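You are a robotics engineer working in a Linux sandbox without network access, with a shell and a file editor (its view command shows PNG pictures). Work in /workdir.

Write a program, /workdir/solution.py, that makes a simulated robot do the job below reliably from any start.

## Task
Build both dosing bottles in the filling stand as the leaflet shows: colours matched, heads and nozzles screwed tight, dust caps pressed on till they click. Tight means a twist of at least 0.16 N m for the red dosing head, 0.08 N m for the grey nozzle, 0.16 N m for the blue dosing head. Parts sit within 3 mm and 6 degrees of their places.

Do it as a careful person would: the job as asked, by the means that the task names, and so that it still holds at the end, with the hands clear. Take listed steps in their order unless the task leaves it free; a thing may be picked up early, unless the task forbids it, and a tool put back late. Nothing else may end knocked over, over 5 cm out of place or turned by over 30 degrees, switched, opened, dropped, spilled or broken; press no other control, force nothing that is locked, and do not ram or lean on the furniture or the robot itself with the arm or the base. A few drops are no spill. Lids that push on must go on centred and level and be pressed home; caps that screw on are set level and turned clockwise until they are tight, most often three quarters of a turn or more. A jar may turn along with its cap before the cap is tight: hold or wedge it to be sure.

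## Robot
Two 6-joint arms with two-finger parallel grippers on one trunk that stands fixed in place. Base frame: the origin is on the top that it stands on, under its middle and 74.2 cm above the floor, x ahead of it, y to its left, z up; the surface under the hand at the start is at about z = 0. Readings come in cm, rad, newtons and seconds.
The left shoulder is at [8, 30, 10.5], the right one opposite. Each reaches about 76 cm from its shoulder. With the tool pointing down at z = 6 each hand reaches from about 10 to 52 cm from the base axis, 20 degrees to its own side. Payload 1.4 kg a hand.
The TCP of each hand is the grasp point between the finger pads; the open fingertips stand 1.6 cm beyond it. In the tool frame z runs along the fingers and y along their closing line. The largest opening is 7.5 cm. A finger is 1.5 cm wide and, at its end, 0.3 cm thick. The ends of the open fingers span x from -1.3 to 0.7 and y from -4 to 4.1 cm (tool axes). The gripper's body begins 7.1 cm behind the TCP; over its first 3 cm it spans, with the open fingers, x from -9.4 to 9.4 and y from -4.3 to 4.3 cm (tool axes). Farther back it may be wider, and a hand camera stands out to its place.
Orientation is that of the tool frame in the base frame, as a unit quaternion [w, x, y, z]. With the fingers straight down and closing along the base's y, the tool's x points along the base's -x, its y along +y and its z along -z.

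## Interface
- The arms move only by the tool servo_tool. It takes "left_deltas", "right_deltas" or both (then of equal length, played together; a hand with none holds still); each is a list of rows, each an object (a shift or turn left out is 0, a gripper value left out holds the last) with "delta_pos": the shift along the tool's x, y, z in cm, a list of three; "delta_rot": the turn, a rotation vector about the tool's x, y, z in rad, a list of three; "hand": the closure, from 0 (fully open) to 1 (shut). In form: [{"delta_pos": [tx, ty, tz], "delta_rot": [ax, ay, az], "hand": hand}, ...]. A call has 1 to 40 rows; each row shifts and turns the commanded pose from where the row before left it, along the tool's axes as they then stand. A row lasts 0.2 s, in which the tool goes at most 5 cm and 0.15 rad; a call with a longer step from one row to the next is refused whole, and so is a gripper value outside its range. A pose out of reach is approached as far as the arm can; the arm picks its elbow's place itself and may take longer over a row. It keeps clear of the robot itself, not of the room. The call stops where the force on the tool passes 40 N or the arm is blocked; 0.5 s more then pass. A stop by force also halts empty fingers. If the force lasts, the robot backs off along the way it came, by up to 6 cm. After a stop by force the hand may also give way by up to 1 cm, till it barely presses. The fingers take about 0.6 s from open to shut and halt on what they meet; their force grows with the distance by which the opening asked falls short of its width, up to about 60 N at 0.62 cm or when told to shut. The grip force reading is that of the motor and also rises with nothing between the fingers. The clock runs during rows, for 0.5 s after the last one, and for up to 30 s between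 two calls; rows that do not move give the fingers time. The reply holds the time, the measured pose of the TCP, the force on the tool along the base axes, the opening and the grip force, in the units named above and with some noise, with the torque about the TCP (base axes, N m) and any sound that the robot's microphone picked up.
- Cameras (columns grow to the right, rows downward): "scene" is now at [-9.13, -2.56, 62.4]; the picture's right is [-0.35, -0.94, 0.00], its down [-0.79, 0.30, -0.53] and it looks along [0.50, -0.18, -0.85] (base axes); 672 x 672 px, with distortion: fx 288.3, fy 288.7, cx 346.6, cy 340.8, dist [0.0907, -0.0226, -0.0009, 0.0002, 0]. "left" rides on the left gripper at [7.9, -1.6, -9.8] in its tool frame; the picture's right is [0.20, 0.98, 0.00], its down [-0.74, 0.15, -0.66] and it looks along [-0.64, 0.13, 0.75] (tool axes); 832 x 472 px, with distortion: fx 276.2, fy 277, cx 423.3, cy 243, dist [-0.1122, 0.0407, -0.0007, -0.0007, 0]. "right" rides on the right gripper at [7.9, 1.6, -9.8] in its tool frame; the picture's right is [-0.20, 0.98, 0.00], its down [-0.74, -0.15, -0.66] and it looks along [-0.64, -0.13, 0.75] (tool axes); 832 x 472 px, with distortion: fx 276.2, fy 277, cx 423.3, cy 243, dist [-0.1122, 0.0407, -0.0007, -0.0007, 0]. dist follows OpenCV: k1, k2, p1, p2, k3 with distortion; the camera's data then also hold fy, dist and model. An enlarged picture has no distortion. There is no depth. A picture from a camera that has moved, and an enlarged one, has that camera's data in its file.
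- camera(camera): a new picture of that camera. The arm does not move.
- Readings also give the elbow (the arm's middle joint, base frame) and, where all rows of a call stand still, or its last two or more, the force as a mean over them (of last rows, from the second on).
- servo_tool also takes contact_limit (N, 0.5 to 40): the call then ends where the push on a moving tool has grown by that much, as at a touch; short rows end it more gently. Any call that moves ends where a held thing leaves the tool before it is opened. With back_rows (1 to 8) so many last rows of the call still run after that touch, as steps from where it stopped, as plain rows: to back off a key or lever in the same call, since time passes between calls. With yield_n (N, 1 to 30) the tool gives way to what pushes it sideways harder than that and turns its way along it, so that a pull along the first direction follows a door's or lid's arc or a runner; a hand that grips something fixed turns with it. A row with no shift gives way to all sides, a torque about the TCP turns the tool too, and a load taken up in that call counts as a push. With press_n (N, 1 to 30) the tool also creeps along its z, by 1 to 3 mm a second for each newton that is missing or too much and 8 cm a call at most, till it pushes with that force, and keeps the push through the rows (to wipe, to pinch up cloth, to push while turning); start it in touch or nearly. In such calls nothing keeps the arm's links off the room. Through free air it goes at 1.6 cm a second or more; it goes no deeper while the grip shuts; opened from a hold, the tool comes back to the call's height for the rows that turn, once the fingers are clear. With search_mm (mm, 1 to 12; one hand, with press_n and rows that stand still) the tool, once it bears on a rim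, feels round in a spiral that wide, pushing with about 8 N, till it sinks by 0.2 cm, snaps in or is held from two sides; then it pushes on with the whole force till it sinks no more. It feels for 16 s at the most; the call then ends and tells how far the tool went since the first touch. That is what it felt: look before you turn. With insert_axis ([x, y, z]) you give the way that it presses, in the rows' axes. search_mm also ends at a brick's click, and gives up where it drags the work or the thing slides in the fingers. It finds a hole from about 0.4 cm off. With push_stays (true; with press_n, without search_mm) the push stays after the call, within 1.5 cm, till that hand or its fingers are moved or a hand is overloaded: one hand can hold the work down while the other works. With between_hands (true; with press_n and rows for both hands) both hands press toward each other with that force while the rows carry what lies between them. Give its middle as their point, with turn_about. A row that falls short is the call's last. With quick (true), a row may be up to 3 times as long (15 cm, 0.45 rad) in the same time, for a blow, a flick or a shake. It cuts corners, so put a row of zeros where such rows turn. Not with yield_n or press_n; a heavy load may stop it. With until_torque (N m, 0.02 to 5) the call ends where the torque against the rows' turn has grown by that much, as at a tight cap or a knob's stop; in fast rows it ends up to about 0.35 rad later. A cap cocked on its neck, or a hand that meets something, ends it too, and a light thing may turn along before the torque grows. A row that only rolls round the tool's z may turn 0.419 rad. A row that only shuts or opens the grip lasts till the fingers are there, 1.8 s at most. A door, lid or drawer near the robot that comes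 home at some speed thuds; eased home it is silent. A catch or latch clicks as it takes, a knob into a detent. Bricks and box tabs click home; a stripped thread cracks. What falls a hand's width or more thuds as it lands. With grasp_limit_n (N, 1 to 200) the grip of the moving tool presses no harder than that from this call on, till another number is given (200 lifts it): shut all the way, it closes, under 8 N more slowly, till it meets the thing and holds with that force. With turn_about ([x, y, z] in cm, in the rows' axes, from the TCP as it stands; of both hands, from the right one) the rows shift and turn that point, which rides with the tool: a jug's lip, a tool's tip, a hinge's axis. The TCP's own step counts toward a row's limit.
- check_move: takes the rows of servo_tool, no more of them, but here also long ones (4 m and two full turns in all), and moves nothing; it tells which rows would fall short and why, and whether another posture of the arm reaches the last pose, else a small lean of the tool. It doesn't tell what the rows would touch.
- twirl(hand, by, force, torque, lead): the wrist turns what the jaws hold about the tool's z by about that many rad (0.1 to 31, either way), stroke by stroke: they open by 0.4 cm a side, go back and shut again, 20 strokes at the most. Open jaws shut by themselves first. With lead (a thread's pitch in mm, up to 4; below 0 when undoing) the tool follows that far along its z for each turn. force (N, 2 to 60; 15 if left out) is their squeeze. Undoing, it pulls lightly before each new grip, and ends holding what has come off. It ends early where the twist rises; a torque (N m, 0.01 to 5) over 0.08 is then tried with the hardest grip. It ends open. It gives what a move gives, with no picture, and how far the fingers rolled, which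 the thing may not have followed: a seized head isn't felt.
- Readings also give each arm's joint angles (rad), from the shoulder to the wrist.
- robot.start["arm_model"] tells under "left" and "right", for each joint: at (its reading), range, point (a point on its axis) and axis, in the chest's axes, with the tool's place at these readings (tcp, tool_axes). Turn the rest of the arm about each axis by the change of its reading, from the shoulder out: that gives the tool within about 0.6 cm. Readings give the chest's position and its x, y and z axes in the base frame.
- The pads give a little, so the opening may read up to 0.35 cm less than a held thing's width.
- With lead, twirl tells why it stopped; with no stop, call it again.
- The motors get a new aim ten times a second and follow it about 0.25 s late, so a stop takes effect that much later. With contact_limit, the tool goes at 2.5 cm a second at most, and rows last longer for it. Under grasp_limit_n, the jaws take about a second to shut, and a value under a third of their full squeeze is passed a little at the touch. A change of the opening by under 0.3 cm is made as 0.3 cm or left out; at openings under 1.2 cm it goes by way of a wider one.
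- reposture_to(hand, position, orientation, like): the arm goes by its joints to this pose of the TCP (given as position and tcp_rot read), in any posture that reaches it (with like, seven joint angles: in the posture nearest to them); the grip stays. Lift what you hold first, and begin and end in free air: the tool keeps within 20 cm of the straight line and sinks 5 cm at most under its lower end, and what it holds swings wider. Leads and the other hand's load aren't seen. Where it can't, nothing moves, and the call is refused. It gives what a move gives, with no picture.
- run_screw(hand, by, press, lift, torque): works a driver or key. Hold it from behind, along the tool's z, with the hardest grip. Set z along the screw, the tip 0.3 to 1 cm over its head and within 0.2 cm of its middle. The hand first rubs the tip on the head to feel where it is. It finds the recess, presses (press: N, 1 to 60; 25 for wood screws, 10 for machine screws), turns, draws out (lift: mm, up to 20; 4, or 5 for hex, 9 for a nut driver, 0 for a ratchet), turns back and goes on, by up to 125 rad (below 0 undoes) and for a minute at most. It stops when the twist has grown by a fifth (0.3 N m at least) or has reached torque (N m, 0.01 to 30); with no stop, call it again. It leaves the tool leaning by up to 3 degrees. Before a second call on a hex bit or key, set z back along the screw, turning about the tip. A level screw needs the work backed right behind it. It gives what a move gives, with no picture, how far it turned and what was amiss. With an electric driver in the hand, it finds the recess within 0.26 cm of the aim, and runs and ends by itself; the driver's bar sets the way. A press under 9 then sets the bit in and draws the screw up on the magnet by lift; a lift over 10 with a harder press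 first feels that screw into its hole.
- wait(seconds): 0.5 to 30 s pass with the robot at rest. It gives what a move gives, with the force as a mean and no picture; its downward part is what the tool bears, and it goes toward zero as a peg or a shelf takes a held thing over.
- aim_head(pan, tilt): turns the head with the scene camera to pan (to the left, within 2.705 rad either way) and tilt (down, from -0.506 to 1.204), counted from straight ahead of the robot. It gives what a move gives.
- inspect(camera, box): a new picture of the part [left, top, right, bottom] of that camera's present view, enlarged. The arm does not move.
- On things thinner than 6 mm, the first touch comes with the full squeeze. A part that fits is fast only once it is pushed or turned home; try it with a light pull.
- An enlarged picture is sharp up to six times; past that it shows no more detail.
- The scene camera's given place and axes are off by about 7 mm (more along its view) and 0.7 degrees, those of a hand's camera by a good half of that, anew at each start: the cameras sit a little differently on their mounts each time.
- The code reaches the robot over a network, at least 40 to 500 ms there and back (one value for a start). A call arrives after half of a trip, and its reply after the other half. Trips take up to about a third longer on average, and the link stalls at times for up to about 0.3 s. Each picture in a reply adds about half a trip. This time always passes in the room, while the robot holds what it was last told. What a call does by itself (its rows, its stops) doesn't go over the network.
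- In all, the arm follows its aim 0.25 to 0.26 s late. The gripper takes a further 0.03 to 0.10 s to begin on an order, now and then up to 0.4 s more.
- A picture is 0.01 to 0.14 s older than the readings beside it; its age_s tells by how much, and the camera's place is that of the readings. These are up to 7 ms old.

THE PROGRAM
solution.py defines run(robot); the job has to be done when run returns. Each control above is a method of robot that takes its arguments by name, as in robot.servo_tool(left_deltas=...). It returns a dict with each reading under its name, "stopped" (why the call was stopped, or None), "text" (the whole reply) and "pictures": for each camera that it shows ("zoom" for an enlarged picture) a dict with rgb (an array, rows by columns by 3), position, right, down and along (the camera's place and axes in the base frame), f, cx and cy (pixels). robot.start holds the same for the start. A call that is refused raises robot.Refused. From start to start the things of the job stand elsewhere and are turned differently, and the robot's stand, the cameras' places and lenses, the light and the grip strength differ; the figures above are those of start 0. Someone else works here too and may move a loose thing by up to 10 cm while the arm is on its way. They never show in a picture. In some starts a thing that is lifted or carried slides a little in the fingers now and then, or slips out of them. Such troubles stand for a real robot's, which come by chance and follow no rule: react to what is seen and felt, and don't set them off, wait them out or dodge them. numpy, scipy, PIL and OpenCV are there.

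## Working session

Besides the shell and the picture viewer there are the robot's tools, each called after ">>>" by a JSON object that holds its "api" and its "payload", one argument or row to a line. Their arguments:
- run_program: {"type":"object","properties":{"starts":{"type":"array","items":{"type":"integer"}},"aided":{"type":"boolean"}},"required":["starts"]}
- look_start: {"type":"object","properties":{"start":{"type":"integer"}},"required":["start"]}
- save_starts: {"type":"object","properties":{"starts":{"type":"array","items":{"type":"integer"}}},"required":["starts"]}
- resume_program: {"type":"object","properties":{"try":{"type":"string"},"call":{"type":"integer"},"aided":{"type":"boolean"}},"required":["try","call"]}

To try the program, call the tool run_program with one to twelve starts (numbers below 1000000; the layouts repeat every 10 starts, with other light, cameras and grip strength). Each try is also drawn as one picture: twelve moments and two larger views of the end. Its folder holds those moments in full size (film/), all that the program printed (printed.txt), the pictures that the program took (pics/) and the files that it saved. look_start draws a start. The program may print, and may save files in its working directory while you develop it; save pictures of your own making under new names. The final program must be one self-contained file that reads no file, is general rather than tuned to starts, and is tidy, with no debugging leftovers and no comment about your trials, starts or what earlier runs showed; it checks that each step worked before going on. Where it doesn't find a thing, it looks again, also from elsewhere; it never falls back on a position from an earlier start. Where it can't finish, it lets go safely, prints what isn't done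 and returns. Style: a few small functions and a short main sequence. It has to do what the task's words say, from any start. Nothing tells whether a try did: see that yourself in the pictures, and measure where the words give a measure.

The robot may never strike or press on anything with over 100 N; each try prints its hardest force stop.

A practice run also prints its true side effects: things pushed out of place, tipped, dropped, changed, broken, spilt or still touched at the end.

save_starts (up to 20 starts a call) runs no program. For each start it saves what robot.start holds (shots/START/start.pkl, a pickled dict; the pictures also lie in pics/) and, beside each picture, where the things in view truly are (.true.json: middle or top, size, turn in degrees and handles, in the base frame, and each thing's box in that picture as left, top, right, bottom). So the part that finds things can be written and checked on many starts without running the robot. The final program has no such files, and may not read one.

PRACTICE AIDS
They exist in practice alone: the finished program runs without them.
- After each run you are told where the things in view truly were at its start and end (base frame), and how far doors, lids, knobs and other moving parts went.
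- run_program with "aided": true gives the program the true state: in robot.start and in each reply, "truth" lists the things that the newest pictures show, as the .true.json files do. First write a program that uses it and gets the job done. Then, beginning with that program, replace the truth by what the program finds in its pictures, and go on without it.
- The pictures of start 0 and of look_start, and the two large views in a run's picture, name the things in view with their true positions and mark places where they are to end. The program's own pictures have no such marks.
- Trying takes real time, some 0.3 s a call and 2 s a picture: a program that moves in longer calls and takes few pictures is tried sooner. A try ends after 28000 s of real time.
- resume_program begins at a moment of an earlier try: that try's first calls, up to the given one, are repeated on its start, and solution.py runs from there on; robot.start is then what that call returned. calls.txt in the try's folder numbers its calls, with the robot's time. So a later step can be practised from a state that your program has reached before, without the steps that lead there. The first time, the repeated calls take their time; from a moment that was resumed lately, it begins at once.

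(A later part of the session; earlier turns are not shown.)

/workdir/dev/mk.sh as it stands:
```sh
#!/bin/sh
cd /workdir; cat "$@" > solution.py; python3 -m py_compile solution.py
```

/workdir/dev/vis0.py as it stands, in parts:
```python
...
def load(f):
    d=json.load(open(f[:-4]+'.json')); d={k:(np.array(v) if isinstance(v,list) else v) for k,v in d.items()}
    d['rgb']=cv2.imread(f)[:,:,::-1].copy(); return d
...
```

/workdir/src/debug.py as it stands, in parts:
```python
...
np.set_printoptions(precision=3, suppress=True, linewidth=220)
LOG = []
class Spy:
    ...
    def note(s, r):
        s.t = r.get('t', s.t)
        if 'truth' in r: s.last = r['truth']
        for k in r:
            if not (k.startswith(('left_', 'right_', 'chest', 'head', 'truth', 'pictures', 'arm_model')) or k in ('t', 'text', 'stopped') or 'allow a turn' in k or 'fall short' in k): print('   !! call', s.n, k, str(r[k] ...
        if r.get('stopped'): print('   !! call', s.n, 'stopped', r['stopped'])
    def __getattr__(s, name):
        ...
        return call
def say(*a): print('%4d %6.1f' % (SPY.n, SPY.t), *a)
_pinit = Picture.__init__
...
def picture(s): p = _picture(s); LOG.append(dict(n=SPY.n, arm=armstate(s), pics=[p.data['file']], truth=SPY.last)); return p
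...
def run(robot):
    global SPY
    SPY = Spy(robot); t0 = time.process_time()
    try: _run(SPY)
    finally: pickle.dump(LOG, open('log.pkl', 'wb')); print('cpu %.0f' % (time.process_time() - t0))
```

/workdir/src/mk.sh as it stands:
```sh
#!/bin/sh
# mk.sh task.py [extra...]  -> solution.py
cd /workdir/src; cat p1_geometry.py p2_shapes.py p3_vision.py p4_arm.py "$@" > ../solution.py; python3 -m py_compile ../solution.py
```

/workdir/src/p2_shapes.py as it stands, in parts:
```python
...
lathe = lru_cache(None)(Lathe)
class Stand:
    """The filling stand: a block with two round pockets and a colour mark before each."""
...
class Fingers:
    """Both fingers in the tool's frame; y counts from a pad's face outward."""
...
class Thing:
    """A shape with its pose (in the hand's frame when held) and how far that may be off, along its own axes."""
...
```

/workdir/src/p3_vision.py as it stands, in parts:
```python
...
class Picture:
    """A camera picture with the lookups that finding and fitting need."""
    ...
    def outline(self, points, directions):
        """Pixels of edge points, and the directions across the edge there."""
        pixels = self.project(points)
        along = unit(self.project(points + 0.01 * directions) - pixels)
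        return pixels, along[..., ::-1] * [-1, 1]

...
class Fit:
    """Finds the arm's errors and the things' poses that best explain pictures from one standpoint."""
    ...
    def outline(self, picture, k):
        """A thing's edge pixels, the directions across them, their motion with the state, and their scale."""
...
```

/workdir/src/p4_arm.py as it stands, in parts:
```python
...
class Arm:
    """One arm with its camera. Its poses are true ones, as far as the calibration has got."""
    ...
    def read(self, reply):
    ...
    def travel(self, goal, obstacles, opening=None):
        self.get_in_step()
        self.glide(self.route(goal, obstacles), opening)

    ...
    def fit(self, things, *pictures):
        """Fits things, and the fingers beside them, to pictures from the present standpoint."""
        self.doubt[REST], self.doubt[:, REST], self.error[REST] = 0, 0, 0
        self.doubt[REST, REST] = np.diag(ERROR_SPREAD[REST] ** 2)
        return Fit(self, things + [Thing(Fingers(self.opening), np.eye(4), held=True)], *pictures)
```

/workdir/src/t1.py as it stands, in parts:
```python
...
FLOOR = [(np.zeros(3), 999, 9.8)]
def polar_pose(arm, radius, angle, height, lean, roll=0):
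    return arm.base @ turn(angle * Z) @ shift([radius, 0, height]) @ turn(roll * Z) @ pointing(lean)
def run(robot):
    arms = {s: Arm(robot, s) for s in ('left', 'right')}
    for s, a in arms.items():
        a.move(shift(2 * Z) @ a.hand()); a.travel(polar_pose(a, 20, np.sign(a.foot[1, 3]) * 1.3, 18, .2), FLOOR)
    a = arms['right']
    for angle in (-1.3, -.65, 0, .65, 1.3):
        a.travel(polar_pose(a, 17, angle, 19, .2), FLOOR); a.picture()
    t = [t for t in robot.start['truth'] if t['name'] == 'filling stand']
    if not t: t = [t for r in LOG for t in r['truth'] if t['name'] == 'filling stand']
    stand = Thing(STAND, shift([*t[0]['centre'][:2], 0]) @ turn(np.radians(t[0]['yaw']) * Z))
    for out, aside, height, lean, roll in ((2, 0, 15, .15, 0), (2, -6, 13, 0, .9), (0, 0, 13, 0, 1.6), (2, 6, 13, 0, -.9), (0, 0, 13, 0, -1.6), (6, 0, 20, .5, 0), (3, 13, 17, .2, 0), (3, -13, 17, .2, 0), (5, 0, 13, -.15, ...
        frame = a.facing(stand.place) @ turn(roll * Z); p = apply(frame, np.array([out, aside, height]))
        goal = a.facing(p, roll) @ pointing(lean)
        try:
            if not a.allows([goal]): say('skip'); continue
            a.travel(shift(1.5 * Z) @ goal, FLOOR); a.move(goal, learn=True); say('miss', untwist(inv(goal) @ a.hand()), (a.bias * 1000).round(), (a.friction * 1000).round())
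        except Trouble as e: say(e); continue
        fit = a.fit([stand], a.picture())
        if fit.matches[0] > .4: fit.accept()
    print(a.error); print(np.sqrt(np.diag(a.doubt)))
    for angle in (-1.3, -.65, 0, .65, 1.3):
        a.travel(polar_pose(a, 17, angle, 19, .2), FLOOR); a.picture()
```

>>> {"api": "run_program", "payload": {
  "starts": [3],
  "aided": true
}}

```text
start 3: the program ran to its end; ended at 127 s after 63 calls; force stops 0; side effects: none; picture: runs/028_start3/film.png
truly, at the start (base frame, cm): filling stand middle [21.6, -38.4, 1.4], turned -122.0 degrees; iron oxide bottle middle [21.0, -2.6, 5.0], turned -84.0 degrees; pin guide middle [15.6, -15.2, 1.5], turned -84.0 degrees; dosing pin middle [21.8, -8.6, 3.0], turned -84.0 degrees; hanger collar middle [14.5, -3.3, 0.8], turned -84.0 degrees; cobalt oxide bottle middle [19.0, -75.0, 5.0], turned -103.0 degrees; pin guide middle [15.2, -61.8, 1.5], turned -103.0 degrees; dosing pin middle [20.5, -69.2, 3.0], turned -103.0 degrees; hanger collar middle [12.6, -73.5, 0.8], turned -103.0 degrees; red dosing head middle [22.8, -20.6, 3.1], turned 96.0 degrees; grey nozzle middle [16.2, -21.2, 1.7], turned 96.0 degrees; red dust cap middle [15.0, -9.3, 2.5], turned 96.0 degrees; blue dosing head middle [23.0, -57.4, 3.1], turned 77.0 degrees; grey nozzle middle [16.5, -55.9, 1.7], turned 77.0 degrees; blue dust cap middle [13.9, -67.7, 2.5], turned 77.0 degrees; dosing bottle leaflet middle [44.6, -28.7, 13.3], turned -90.0 degrees
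truly, at the end (base frame, cm): filling stand middle [21.6, -38.4, 1.4], turned -122.0 degrees; iron oxide bottle middle [21.0, -2.6, 5.0], turned -84.0 degrees; pin guide middle [15.6, -15.2, 1.5], turned -84.0 degrees; dosing pin middle [21.8, -8.6, 3.0], turned -84.0 degrees; hanger collar middle [14.5, -3.3, 0.8], turned -84.0 degrees; red dosing head middle [22.8, -20.6, 3.1], turned 96.0 degrees; grey nozzle middle [16.2, -21.2, 1.7], turned 96.0 degrees; red dust cap middle [15.0, -9.3, 2.5], turned 96.0 degrees; blue dosing head middle [23.0, -57.4, 3.1], turned 77.0 degrees; grey head tray middle [18.7, -11.9, 1.0], turned -84.0 degrees; dosing bottle leaflet middle [44.6, -28.7, 13.3], turned -90.0 degrees; towel middle [32.5, 18.2, 1.7], its own corners [[28.6, 10.9, 0.1], [24.9, 20.5, 0.1], [29.6, 32.8, 0.1], [45.9, 15.1, 0.1]], 34% lying open
. 13. 17. 15. 13. 12.]
   !! call 24 taken 
  24   52.7 fit stand 0.65 | fingers 0.95 cam [-0.107  0.079  0.085 -0.002  0.008  0.008]
   !! call 25 every row is in reach 
  27   58.7 miss [-0.022 -0.062  0.029 -0.003 -0.001  0.009] [ 0.  0. -1.  1.  0.  0.] [ 9. 13. 18. 15. 13. 12.]
   !! call 28 taken 
  28   58.7 fit stand 0.66 | fingers 0.98 cam [ 0.16  -0.087 -0.103 -0.003  0.003 -0.002]
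   !! call 29 every row is in reach 
  32   70.2 miss [ 0.062  0.024 -0.211  0.004  0.004 -0.002] [ 0.  0.  0. -1.  0.  0.] [ 9. 13. 19. 17. 13. 12.]
   !! call 33 taken 
  33   70.2 fit stand 0.76 | fingers 1.00 cam [-0.129  0.177  0.105  0.008  0.002  0.001]
   !! call 34 every row is in reach 
  36   76.2 miss [ 0.058  0.     0.04   0.008  0.003 -0.   ] [ 0.  0.  1. -1.  0.  0.] [ 9. 13. 20. 17. 13. 12.]
   !! call 37 taken 
  37   76.2 fit stand 0.80 | fingers 1.00 cam [ 0.141  0.159  0.047 -0.001  0.     0.001]
   !! call 38 every row is in reach 
  40   85.2 miss [ 0.054 -0.027 -0.033  0.002  0.006  0.003] [ 0. -0.  1. -2.  0.  0.] [ 9. 13. 20. 18. 13. 12.]
   !! call 41 taken 
  41   85.2 fit stand 0.00 | fingers 0.97 cam [ 0.     0.002 -0.001  0.    -0.    -0.   ]
   !! call 42 every row is in reach 
  44   90.9 miss [-0.079  0.01   0.264 -0.003  0.009 -0.002] [ 0. -0.  2. -2.  0.  0.] [ 9. 13. 21. 18. 13. 12.]
   !! call 45 taken 
  45   90.9 fit stand 0.72 | fingers 0.99 cam [ 0.161 -0.101 -0.022  0.004 -0.003 -0.008]
   !! call 46 every row is in reach 
  48   98.1 miss [0.074 0.046 0.162 0.001 0.01  0.002] [ 0. -0.  1. -2.  0.  0.] [ 9. 13. 20. 18. 13. 12.]
   !! call 49 taken 
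  49   98.1 fit stand 0.88 | fingers 0.96 cam [-0.025 -0.001 -0.043 -0.002 -0.001 -0.001]
   !! call 50 every row is in reach 
  52  103.7 miss [ 0.039 -0.034  0.064 -0.001  0.002  0.   ] [ 0. -0.  1. -2.  0.  0.] [ 9. 13. 20. 18. 13. 12.]
   !! call 53 taken 
  53  103.7 fit stand 0.56 | fingers 0.95 cam [ 0.038  0.109  0.143 -0.001  0.001  0.002]
[-0.002  0.011 -0.03  -0.009 -0.023  0.037  0.003  0.001  0.    -0.     0.003  0.001 -0.829 -0.286 -0.614 -0.006 -0.006 -0.004 -0.206 -0.04  -0.056  0.    -0.004  0.002  0.424 -0.175 -0.137 -0.1    0.024  0.003 -0.001
 -0.002  0.   ]
[0.024 0.008 0.01  0.009 0.003 0.003 0.001 0.001 0.002 0.002 0.001 0.001 0.059 0.053 0.182 0.004 0.006 0.024 0.027 0.024 0.119 0.001 0.002 0.001 0.08  0.026 0.09  0.022 0.022 0.025 0.001 0.001 0.001]
   !! call 55 taken 
   !! call 57 taken 
   !! call 59 taken 
   !! call 61 taken 
   !! call 63 taken 
cpu 2
```

```bash
cd /workdir/src; python3 - <<'EOF'
s=open('debug.py').read()
s=s.replace("LOG = []","LOG = []; TXT = open('log.txt', 'w', buffering=1)")
s=s.replace("k in ('t', 'text', 'stopped') or","k in ('t', 'text', 'stopped', 'taken', 'every row is in reach') or")
s=s.replace("print('   !! call', s.n, k, str(r[k])[:200])","print('   !! call', s.n, k, str(r[k])[:200], file=TXT)").replace("print('   !! call', s.n, 'stopped', r['stopped'])","print('   !! call', s.n, 'stopped', r['stopped'], file=TXT)")
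s=s.replace("def say(*a): print('%4d %6.1f' % (SPY.n, SPY.t), *a)","def say(*a): print('%4d %6.1f' % (SPY.n, SPY.t), *a, file=TXT)")
s=s.replace("print('cpu %.0f' % (time.process_time() - t0))","say('cpu %.0f' % (time.process_time() - t0))")
open('debug.py','w').write(s)
s=open('t1.py').read()
s=s.replace("(6, 0, 20, .5, 0)","(-7, 0, 20, .5, 0)").replace("print(a.error); print(np.sqrt(np.diag(a.doubt)))","say(a.error); say(np.sqrt(np.diag(a.doubt)))")
s=s.replace("""    for angle in (-1.3, -.65, 0, .65, 1.3):
        a.travel(polar_pose(a, 17, angle, 19, .2), FLOOR); a.picture()
    t =""","""    for angle in (-1.3, -.65, 0, .65, 1.3):
        a.travel(polar_pose(a, 17, angle, 19, .2), FLOOR); a.picture()
    t =""")
s=s[:s.rindex("    for angle in")]+"""    for angle in (1.3, .78, .26, -.26, -.78, -1.3):
        a.travel(polar_pose(a, 15, angle, 17, .12), FLOOR); a.picture()
    for angle in (-1.2, -.8, .8, 1.2):
        a.travel(polar_pose(a, 33, angle, 17, .2), FLOOR); a.picture()
"""
open('t1.py','w').write(s)
EOF
./mk.sh t1.py debug.py
cat > /workdir/src/off.py <<'EOF'
"""offline helpers: exec(open('src/off.py').read())"""
import pickle, json, glob, sys, time, os
exec(''.join(open('/workdir/src/%s.py' % f).read() for f in ('p1_geometry', 'p2_shapes', 'p3_vision', 'p4_arm')))
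np.set_printoptions(precision=3, suppress=True, linewidth=220)
sys.path.insert(0, '/workdir/tmp'); from mont import mont
def load_pic(run, name):
    d = json.load(open(f'{run}/pics/{name}.json')); d = {k: (np.array(v) if isinstance(v, list) else v) for k, v in d.items()}
    d['rgb'] = cv2.imread(f'{run}/pics/{name}.png')[:, :, ::-1].copy(); p = Picture(d); p.data = d; return p
def load_arm(rec):
    a = Arm.__new__(Arm); a.__dict__.update({k: (v.copy() if hasattr(v, 'copy') else v) for k, v in rec['arm'].items()}); a.held = None; return a
def shape_of(d): return Stand() if d[0] == 'stand' else Fingers(d[1]) if d[0] == 'fingers' else lathe(d[1], *d[2])
def load_things(rec): return [Thing(shape_of(d), *rest) for d, *rest in rec['things']]
def log(run): return pickle.load(open(f'{run}/log.pkl', 'rb'))
def draw(pic, uvs, k=1, cols=((0, 255, 255), (255, 0, 255), (255, 255, 0), (0, 128, 255), (0, 255, 0))):
    img = cv2.resize(np.ascontiguousarray(pic.data['rgb'][:, :, ::-1]), None, fx=k, fy=k, interpolation=cv2.INTER_CUBIC); H, W = img.shape[:2]
    for i, uv in enumerate(uvs):
        for u, v in (uv + .5) * k - .5:
            if 0 <= u < W - 1 and 0 <= v < H - 1: img[int(round(v)), int(round(u))] = cols[i % len(cols)]
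    return img
def refit(run, rec):
    a = load_arm(rec); pics = [load_pic(run, n) for n in rec['pics']]; return Fit(a, load_things(rec), *pics), pics
def overlay(fit, pic, k=1): return draw(pic, [fit.outline(pic, i)[0] for i in range(len(fit.things))], k)
NAMES = {'iron oxide bottle': ('bottle', 'red'), 'cobalt oxide bottle': ('bottle', 'blue'), 'pin guide': ('guide', None), 'dosing pin': ('pin', None), 'hanger collar': ('collar', None), 'red dosing head': ('head', 'red'), 'blue dosing head': ('head', 'blue'), 'grey nozzle': ('nozzle', None), 'red dust cap': ('cap', 'red'), 'blue dust cap': ('cap', 'blue')}
def all_truth(L):
    T = {}
    for r in L:
        for t in r.get('truth') or []:
            if t['name'] in NAMES: T[(*NAMES[t['name']], tuple(t['centre']))] = t
    return T
EOF
```

```text
(no output)
```

>>> {"api": "run_program", "payload": {
  "starts": [20,21,22,23,24,25,28,29],
  "aided": true
}}

```text
start 20: the program ran to its end; ended at 164 s after 73 calls; force stops 0; side effects: none; picture: runs/029_start20/film.png
truly, at the start (base frame, cm): filling stand middle [23.2, -17.7, 1.4], turned -76.0 degrees; iron oxide bottle middle [17.3, 16.9, 5.0], turned -91.0 degrees; pin guide middle [10.5, 4.9, 1.5], turned -91.0 degrees; dosing pin middle [17.4, 10.9, 3.0], turned -91.0 degrees; hanger collar middle [10.7, 16.9, 0.8], turned -91.0 degrees; cobalt oxide bottle middle [23.9, -55.3, 5.0], turned -88.0 degrees; pin guide middle [16.9, -43.6, 1.5], turned -88.0 degrees; dosing pin middle [23.9, -49.4, 3.0], turned -88.0 degrees; hanger collar middle [17.3, -55.6, 0.8], turned -88.0 degrees; red dosing head middle [17.1, -1.1, 3.1], turned 89.0 degrees; grey nozzle middle [10.5, -1.1, 1.7], turned 89.0 degrees; red dust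 cap middle [10.6, 10.9, 2.5], turned 89.0 degrees; blue dosing head middle [23.3, -37.4, 3.1], turned 92.0 degrees; grey nozzle middle [16.7, -37.6, 1.7], turned 92.0 degrees; blue dust cap middle [17.1, -49.6, 2.5], turned 92.0 degrees; towel middle [32.5, 38.2, 1.7], its own corners [[28.6, 30.9, 0.1], [24.9, 40.5, 0.1], [29.6, 52.8, 0.1], [45.9, 35.1, 0.1]], 34% lying open
truly, at the end (base frame, cm): filling stand middle [23.2, -17.7, 1.4], turned -76.0 degrees; iron oxide bottle middle [17.3, 16.9, 5.0], turned -91.0 degrees; pin guide middle [10.5, 4.9, 1.5], turned -91.0 degrees; dosing pin middle [17.4, 10.9, 3.0], turned -91.0 degrees; hanger collar middle [10.7, 16.9, 0.8], turned -91.0 degrees; cobalt oxide bottle middle [23.9, -55.3, 5.0], turned -88.0 degrees; pin guide middle [16.9, -43.6, 1.5], turned -88.0 degrees; hanger collar middle [17.3, -55.6, 0.8], turned -88.0 degrees; red dosing head middle [17.1, -1.1, 3.1], turned 89.0 degrees; grey nozzle middle [10.5, -1.1, 1.7], turned 89.0 degrees; red dust cap middle [10.6, 10.9, 2.5], turned 89.0 degrees; blue dust cap middle [17.1, -49.6, 2.5], turned 92.0 degrees; grey head tray middle [14.0, 7.9, 1.0], turned -91.0 degrees; towel middle [32.5, 38.2, 1.7], its own corners [[28.6, 30.9, 0.1], [24.9, 40.5, 0.1], [29.6, 52.8, 0.1], [45.9, 35.1, 0.1]], 34% lying open; dosing bottle leaflet middle [46.3, -27.5, 13.3], turned -74.0 degrees

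start 21: the program ran to its end; ended at 149 s after 72 calls; force stops 0; side effects: none; picture: runs/029_start21/film.png
truly, at the start (base frame, cm): filling stand middle [17.4, 1.5, 1.4], turned -111.0 degrees; iron oxide bottle middle [23.7, 38.0, 5.0], turned -87.0 degrees; pin guide middle [17.8, 25.6, 1.5], turned -87.0 degrees; dosing pin middle [24.3, 32.0, 3.0], turned -87.0 degrees; hanger collar middle [17.1, 37.6, 0.8], turned -87.0 degrees; cobalt oxide bottle middle [22.3, -34.3, 5.0], turned -90.0 degrees; pin guide middle [15.7, -22.2, 1.5], turned -90.0 degrees; dosing pin middle [22.5, -28.3, 3.0], turned -90.0 degrees; red dosing head middle [24.7, 20.0, 3.1], turned 93.0 degrees; grey nozzle middle [18.2, 19.7, 1.7], turned 93.0 degrees; red dust cap middle [17.5, 31.6, 2.5], turned 93.0 degrees; blue dosing head middle [22.4, -16.3, 3.1], turned 90.0 degrees; grey nozzle middle [15.8, -16.2, 1.7], turned 90.0 degrees; blue dust cap middle [15.7, -28.2, 2.5], turned 90.0 degrees; grey head tray middle [21.0, 28.8, 1.0], turned -87.0 degrees; beige head tray middle [19.1, -25.2, 1.0], turned -90.0 degrees
truly, at the end (base frame, cm): filling stand middle [17.4, 1.5, 1.4], turned -111.0 degrees; iron oxide bottle middle [23.7, 38.0, 5.0], turned -87.0 degrees; pin guide middle [17.8, 25.6, 1.5], turned -87.0 degrees; dosing pin middle [24.3, 32.0, 3.0], turned -87.0 degrees; hanger collar middle [17.1, 37.6, 0.8], turned -87.0 degrees; cobalt oxide bottle middle [22.3, -34.3, 5.0], turned -90.0 degrees; pin guide middle [15.7, -22.2, 1.5], turned -90.0 degrees; dosing pin middle [22.5, -28.3, 3.0], turned -90.0 degrees; red dosing head middle [24.7, 20.0, 3.1], turned 93.0 degrees; grey nozzle middle [18.2, 19.7, 1.7], turned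 93.0 degrees; red dust cap middle [17.5, 31.6, 2.5], turned 93.0 degrees; blue dosing head middle [22.4, -16.3, 3.1], turned 90.0 degrees; grey nozzle middle [15.8, -16.2, 1.7], turned 90.0 degrees; blue dust cap middle [15.7, -28.2, 2.5], turned 90.0 degrees; towel middle [32.5, 58.2, 1.7], its own corners [[28.6, 50.9, 0.1], [24.9, 60.5, 0.1], [29.6, 72.8, 0.1], [45.9, 55.1, 0.1]], 34% lying open; grey head tray middle [21.0, 28.8, 1.0], turned -87.0 degrees

start 22: the program ran to its end; ended at 170 s after 73 calls; force stops 0; side effects: none; picture: runs/029_start22/film.png
truly, at the start (base frame, cm): filling stand middle [23.7, -39.5, 1.4], turned -78.0 degrees; iron oxide bottle middle [21.8, -2.6, 5.0], turned -85.0 degrees; pin guide middle [16.3, -15.1, 1.5], turned -85.0 degrees; dosing pin middle [22.5, -8.5, 3.0], turned -85.0 degrees; hanger collar middle [15.2, -3.2, 0.8], turned -85.0 degrees; cobalt oxide bottle middle [18.9, -76.1, 5.0], turned -93.0 degrees; pin guide middle [12.9, -63.8, 1.5], turned -93.0 degrees; dosing pin middle [19.4, -70.2, 3.0], turned -93.0 degrees; hanger collar middle [12.3, -75.8, 0.8], turned -93.0 degrees; red dosing head middle [23.4, -20.5, 3.1], turned 95.0 degrees; grey nozzle middle [16.8, -21.1, 1.7], turned 95.0 degrees; red dust cap middle [15.8, -9.1, 2.5], turned 95.0 degrees; blue dosing head middle [19.8, -58.2, 3.1], turned 87.0 degrees; grey nozzle middle [13.2, -57.8, 1.7], turned 87.0 degrees; blue dust cap middle [12.6, -69.8, 2.5], turned 87.0 degrees; towel middle [32.5, 18.2, 1.7], its own corners [[28.6, 10.9, 0.1], [24.9, 20.5, 0.1], [29.6, 32.8, 0.1], [45.9, 15.1, 0.1]], 34% lying open
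truly, at the end (base frame, cm): filling stand middle [23.7, -39.5, 1.4], turned -78.0 degrees; iron oxide bottle middle [21.8, -2.6, 5.0], turned -85.0 degrees; pin guide middle [16.3, -15.1, 1.5], turned -85.0 degrees; dosing pin middle [22.5, -8.5, 3.0], turned -85.0 degrees; hanger collar middle [15.2, -3.2, 0.8], turned -85.0 degrees; cobalt oxide bottle middle [18.9, -76.1, 5.0], turned -93.0 degrees; pin guide middle [12.9, -63.8, 1.5], turned -93.0 degrees; dosing pin middle [19.4, -70.2, 3.0], turned -93.0 degrees; hanger collar middle [12.3, -75.8, 0.8], turned -93.0 degrees; red dosing head middle [23.4, -20.5, 3.1], turned 95.0 degrees; grey nozzle middle [16.8, -21.1, 1.7], turned 95.0 degrees; red dust cap middle [15.8, -9.1, 2.5], turned 95.0 degrees; blue dosing head middle [19.8, -58.2, 3.1], turned 87.0 degrees; grey nozzle middle [13.2, -57.8, 1.7], turned 87.0 degrees; blue dust cap middle [12.6, -69.8, 2.5], turned 87.0 degrees; grey head tray middle [19.4, -11.8, 1.0], turned -85.0 degrees

start 23: the program ran to its end; ended at 148 s after 73 calls; force stops 0; side effects: none; picture: runs/029_start23/film.png
truly, at the start (base frame, cm): filling stand middle [21.6, -38.4, 1.4], turned -122.0 degrees; iron oxide bottle middle [21.0, -2.6, 5.0], turned -84.0 degrees; pin guide middle [15.6, -15.2, 1.5], turned -84.0 degrees; dosing pin middle [21.8, -8.6, 3.0], turned -84.0 degrees; hanger collar middle [14.5, -3.3, 0.8], turned -84.0 degrees; cobalt oxide bottle middle [19.0, -75.0, 5.0], turned -103.0 degrees; pin guide middle [15.2, -61.8, 1.5], turned -103.0 degrees; dosing pin middle [20.5, -69.2, 3.0], turned -103.0 degrees; hanger collar middle [12.6, -73.5, 0.8], turned -103.0 degrees; red dosing head middle [22.8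, -20.6, 3.1], turned 96.0 degrees; grey nozzle middle [16.2, -21.2, 1.7], turned 96.0 degrees; red dust cap middle [15.0, -9.3, 2.5], turned 96.0 degrees; blue dosing head middle [23.0, -57.4, 3.1], turned 77.0 degrees; grey nozzle middle [16.5, -55.9, 1.7], turned 77.0 degrees; blue dust cap middle [13.9, -67.7, 2.5], turned 77.0 degrees; dosing bottle leaflet middle [44.6, -28.7, 13.3], turned -90.0 degrees
truly, at the end (base frame, cm): filling stand middle [21.6, -38.4, 1.4], turned -122.0 degrees; iron oxide bottle middle [21.0, -2.6, 5.0], turned -84.0 degrees; pin guide middle [15.6, -15.2, 1.5], turned -84.0 degrees; dosing pin middle [21.8, -8.6, 3.0], turned -84.0 degrees; hanger collar middle [14.5, -3.3, 0.8], turned -84.0 degrees; cobalt oxide bottle middle [19.0, -75.0, 5.0], turned -103.0 degrees; pin guide middle [15.2, -61.8, 1.5], turned -103.0 degrees; dosing pin middle [20.5, -69.2, 3.0], turned -103.0 degrees; hanger collar middle [12.6, -73.5, 0.8], turned -103.0 degrees; red dosing head middle [22.8, -20.6, 3.1], turned 96.0 degrees; grey nozzle middle [16.2, -21.2, 1.7], turned 96.0 degrees; red dust cap middle [15.0, -9.3, 2.5], turned 96.0 degrees; blue dosing head middle [23.0, -57.4, 3.1], turned 77.0 degrees; grey nozzle middle [16.5, -55.9, 1.7], turned 77.0 degrees; blue dust cap middle [13.9, -67.7, 2.5], turned 77.0 degrees; grey head tray middle [18.7, -11.9, 1.0], turned -84.0 degrees

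start 24: the program ran to its end; ended at 143 s after 69 calls; force stops 0; side effects: none; picture: runs/029_start24/film.png
truly, at the start (base frame, cm): filling stand middle [19.5, -36.3, 1.4], turned -101.0 degrees; iron oxide bottle middle [20.8, -1.9, 5.0], turned -89.0 degrees; pin guide middle [14.5, -14.0, 1.5], turned -89.0 degrees; dosing pin middle [21.2, -7.9, 3.0], turned -89.0 degrees; hanger collar middle [14.2, -2.0, 0.8], turned -89.0 degrees; cobalt oxide bottle middle [18.2, -74.8, 5.0], turned -97.0 degrees; pin guide middle [13.1, -62.1, 1.5], turned -97.0 degrees; dosing pin middle [19.1, -68.9, 3.0], turned -97.0 degrees; hanger collar middle [11.6, -74.0, 0.8], turned -97.0 degrees; red dosing head middle [21.3, -19.9, 3.1], turned 91.0 degrees; grey nozzle middle [14.7, -20.0, 1.7], turned 91.0 degrees; red dust cap middle [14.4, -8.0, 2.5], turned 91.0 degrees; blue dosing head middle [20.4, -57.0, 3.1], turned 83.0 degrees; grey nozzle middle [13.8, -56.1, 1.7], turned 83.0 degrees; blue dust cap middle [12.4, -68.0, 2.5], turned 83.0 degrees; towel middle [32.5, 18.2, 1.7], its own corners [[28.6, 10.9, 0.1], [24.9, 20.5, 0.1], [29.6, 32.8, 0.1], [45.9, 15.1, 0.1]], 34% lying open
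truly, at the end (base frame, cm): filling stand middle [19.5, -36.3, 1.4], turned -101.0 degrees; iron oxide bottle middle [20.8, -1.9, 5.0], turned -89.0 degrees; pin guide middle [14.5, -14.0, 1.5], turned -89.0 degrees; dosing pin middle [21.2, -7.9, 3.0], turned -89.0 degrees; hanger collar middle [14.2, -2.0, 0.8], turned -89.0 degrees; cobalt oxide bottle middle [18.2, -74.8, 5.0], turned -97.0 degrees; pin guide middle [13.1, -62.1, 1.5], turned -97.0 degrees; dosing pin middle [19.1, -68.9, 3.0], turned -97.0 degrees; hanger collar middle [11.6, -74.0, 0.8], turned -97.0 degrees; red dosing head middle [21.3, -19.9, 3.1], turned 91.0 degrees; grey nozzle middle [14.7, -20.0, 1.7], turned 91.0 degrees; red dust cap middle [14.4, -8.0, 2.5], turned 91.0 degrees; blue dosing head middle [20.4, -57.0, 3.1], turned 83.0 degrees; grey nozzle middle [13.8, -56.1, 1.7], turned 83.0 degrees; blue dust cap middle [12.4, -68.0, 2.5], turned 83.0 degrees; grey head tray middle [17.9, -10.9, 1.0], turned -89.0 degrees

start 25: the program ran to its end; ended at 155 s after 73 calls; force stops 0; side effects: none; picture: runs/029_start25/film.png
truly, at the start (base frame, cm): filling stand middle [23.9, -30.3, 1.4], turned -94.0 degrees; iron oxide bottle middle [17.3, 8.0, 5.0], turned -87.0 degrees; pin guide middle [11.3, -4.3, 1.5], turned -87.0 degrees; dosing pin middle [17.8, 2.0, 3.0], turned -87.0 degrees; hanger collar middle [10.7, 7.7, 0.8], turned -87.0 degrees; cobalt oxide bottle middle [21.8, -65.8, 5.0], turned -97.0 degrees; pin guide middle [16.6, -53.2, 1.5], turned -97.0 degrees; dosing pin middle [22.7, -59.9, 3.0], turned -97.0 degrees; hanger collar middle [15.3, -65.1, 0.8], turned -97.0 degrees; red dosing head middle [18.2, -10.0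, 3.1], turned 93.0 degrees; grey nozzle middle [11.6, -10.3, 1.7], turned 93.0 degrees; red dust cap middle [11.0, 1.7, 2.5], turned 93.0 degrees; blue dosing head middle [23.9, -48.0, 3.1], turned 83.0 degrees; grey nozzle middle [17.3, -47.2, 1.7], turned 83.0 degrees; blue dust cap middle [16.0, -59.1, 2.5], turned 83.0 degrees; towel middle [32.5, 28.2, 1.7], its own corners [[28.6, 20.9, 0.1], [24.9, 30.5, 0.1], [29.6, 42.8, 0.1], [45.9, 25.1, 0.1]], 34% lying open
truly, at the end (base frame, cm): filling stand middle [23.9, -30.3, 1.4], turned -94.0 degrees; iron oxide bottle middle [17.3, 8.0, 5.0], turned -87.0 degrees; pin guide middle [11.3, -4.3, 1.5], turned -87.0 degrees; dosing pin middle [17.8, 2.0, 3.0], turned -87.0 degrees; hanger collar middle [10.7, 7.7, 0.8], turned -87.0 degrees; cobalt oxide bottle middle [21.8, -65.8, 5.0], turned -97.0 degrees; pin guide middle [16.6, -53.2, 1.5], turned -97.0 degrees; dosing pin middle [22.7, -59.9, 3.0], turned -97.0 degrees; hanger collar middle [15.3, -65.1, 0.8], turned -97.0 degrees; red dosing head middle [18.2, -10.0, 3.1], turned 93.0 degrees; grey nozzle middle [11.6, -10.3, 1.7], turned 93.0 degrees; red dust cap middle [11.0, 1.7, 2.5], turned 93.0 degrees; blue dosing head middle [23.9, -48.0, 3.1], turned 83.0 degrees; grey nozzle middle [17.3, -47.2, 1.7], turned 83.0 degrees; blue dust cap middle [16.0, -59.1, 2.5], turned 83.0 degrees; grey head tray middle [14.5, -1.1, 1.0], turned -87.0 degrees

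start 28: the program ran to its end; ended at 183 s after 73 calls; force stops 0; side effects: none; picture: runs/029_start28/film.png
truly, at the start (base frame, cm): filling stand middle [20.1, -37.6, 1.4], turned -85.0 degrees; iron oxide bottle middle [20.0, -1.3, 5.0], turned -84.0 degrees; pin guide middle [14.6, -13.9, 1.5], turned -84.0 degrees; dosing pin middle [20.8, -7.2, 3.0], turned -84.0 degrees; hanger collar middle [13.4, -1.9, 0.8], turned -84.0 degrees; cobalt oxide bottle middle [16.6, -72.2, 5.0], turned -90.0 degrees; pin guide middle [9.9, -60.3, 1.5], turned -90.0 degrees; dosing pin middle [16.7, -66.2, 3.0], turned -90.0 degrees; hanger collar middle [10.0, -72.3, 0.8], turned -90.0 degrees; red dosing head middle [21.8, -19.2, 3.1], turned 96.0 degrees; grey nozzle middle [15.2, -19.8, 1.7], turned 96.0 degrees; red dust cap middle [14.0, -7.9, 2.5], turned 96.0 degrees; blue dosing head middle [16.4, -54.2, 3.1], turned 90.0 degrees; grey nozzle middle [9.8, -54.3, 1.7], turned 90.0 degrees; blue dust cap middle [9.9, -66.3, 2.5], turned 90.0 degrees; dosing bottle leaflet middle [46.6, -31.8, 13.3], turned -100.0 degrees
truly, at the end (base frame, cm): filling stand middle [20.1, -37.6, 1.4], turned -85.0 degrees; iron oxide bottle middle [20.0, -1.3, 5.0], turned -84.0 degrees; pin guide middle [14.6, -13.9, 1.5], turned -84.0 degrees; dosing pin middle [20.8, -7.2, 3.0], turned -84.0 degrees; hanger collar middle [13.4, -1.9, 0.8], turned -84.0 degrees; cobalt oxide bottle middle [16.6, -72.2, 5.0], turned -90.0 degrees; pin guide middle [9.9, -60.3, 1.5], turned -90.0 degrees; dosing pin middle [16.7, -66.2, 3.0], turned -90.0 degrees; hanger collar middle [10.0, -72.3, 0.8], turned -90.0 degrees; red dosing head middle [21.8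, -19.2, 3.1], turned 96.0 degrees; grey nozzle middle [15.2, -19.8, 1.7], turned 96.0 degrees; red dust cap middle [14.0, -7.9, 2.5], turned 96.0 degrees; blue dosing head middle [16.4, -54.2, 3.1], turned 90.0 degrees; grey nozzle middle [9.8, -54.3, 1.7], turned 90.0 degrees; blue dust cap middle [9.9, -66.3, 2.5], turned 90.0 degrees; grey head tray middle [17.7, -10.5, 1.0], turned -84.0 degrees

start 29: the program ran to its end; ended at 156 s after 73 calls; force stops 0; side effects: none; picture: runs/029_start29/film.png
truly, at the start (base frame, cm): filling stand middle [24.2, -36.5, 1.4], turned -115.0 degrees; iron oxide bottle middle [21.0, -1.9, 5.0], turned -88.0 degrees; pin guide middle [14.7, -14.0, 1.5], turned -88.0 degrees; dosing pin middle [21.4, -7.9, 3.0], turned -88.0 degrees; hanger collar middle [14.4, -2.0, 0.8], turned -88.0 degrees; cobalt oxide bottle middle [18.6, -74.9, 5.0], turned -102.0 degrees; pin guide middle [14.6, -61.8, 1.5], turned -102.0 degrees; dosing pin middle [20.0, -69.0, 3.0], turned -102.0 degrees; hanger collar middle [12.2, -73.5, 0.8], turned -102.0 degrees; red dosing head middle [21.5, -19.8, 3.1], turned 92.0 degrees; grey nozzle middle [14.9, -20.0, 1.7], turned 92.0 degrees; red dust cap middle [14.6, -8.0, 2.5], turned 92.0 degrees; blue dosing head middle [22.3, -57.2, 3.1], turned 78.0 degrees; grey nozzle middle [15.8, -55.9, 1.7], turned 78.0 degrees; blue dust cap middle [13.4, -67.7, 2.5], turned 78.0 degrees; dosing bottle leaflet middle [46.4, -32.1, 13.3], turned -93.0 degrees
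truly, at the end (base frame, cm): filling stand middle [24.2, -36.5, 1.4], turned -115.0 degrees; iron oxide bottle middle [21.0, -1.9, 5.0], turned -88.0 degrees; pin guide middle [14.7, -14.0, 1.5], turned -88.0 degrees; dosing pin middle [21.4, -7.9, 3.0], turned -88.0 degrees; hanger collar middle [14.4, -2.0, 0.8], turned -88.0 degrees; cobalt oxide bottle middle [18.6, -74.9, 5.0], turned -102.0 degrees; pin guide middle [14.6, -61.8, 1.5], turned -102.0 degrees; dosing pin middle [20.0, -69.0, 3.0], turned -102.0 degrees; hanger collar middle [12.2, -73.5, 0.8], turned -102.0 degrees; red dosing head middle [21.5, -19.8, 3.1], turned 92.0 degrees; grey nozzle middle [14.9, -20.0, 1.7], turned 92.0 degrees; red dust cap middle [14.6, -8.0, 2.5], turned 92.0 degrees; blue dosing head middle [22.3, -57.2, 3.1], turned 78.0 degrees; grey nozzle middle [15.8, -55.9, 1.7], turned 78.0 degrees; blue dust cap middle [13.4, -67.7, 2.5], turned 78.0 degrees; grey head tray middle [18.1, -10.9, 1.0], turned -88.0 degrees
```

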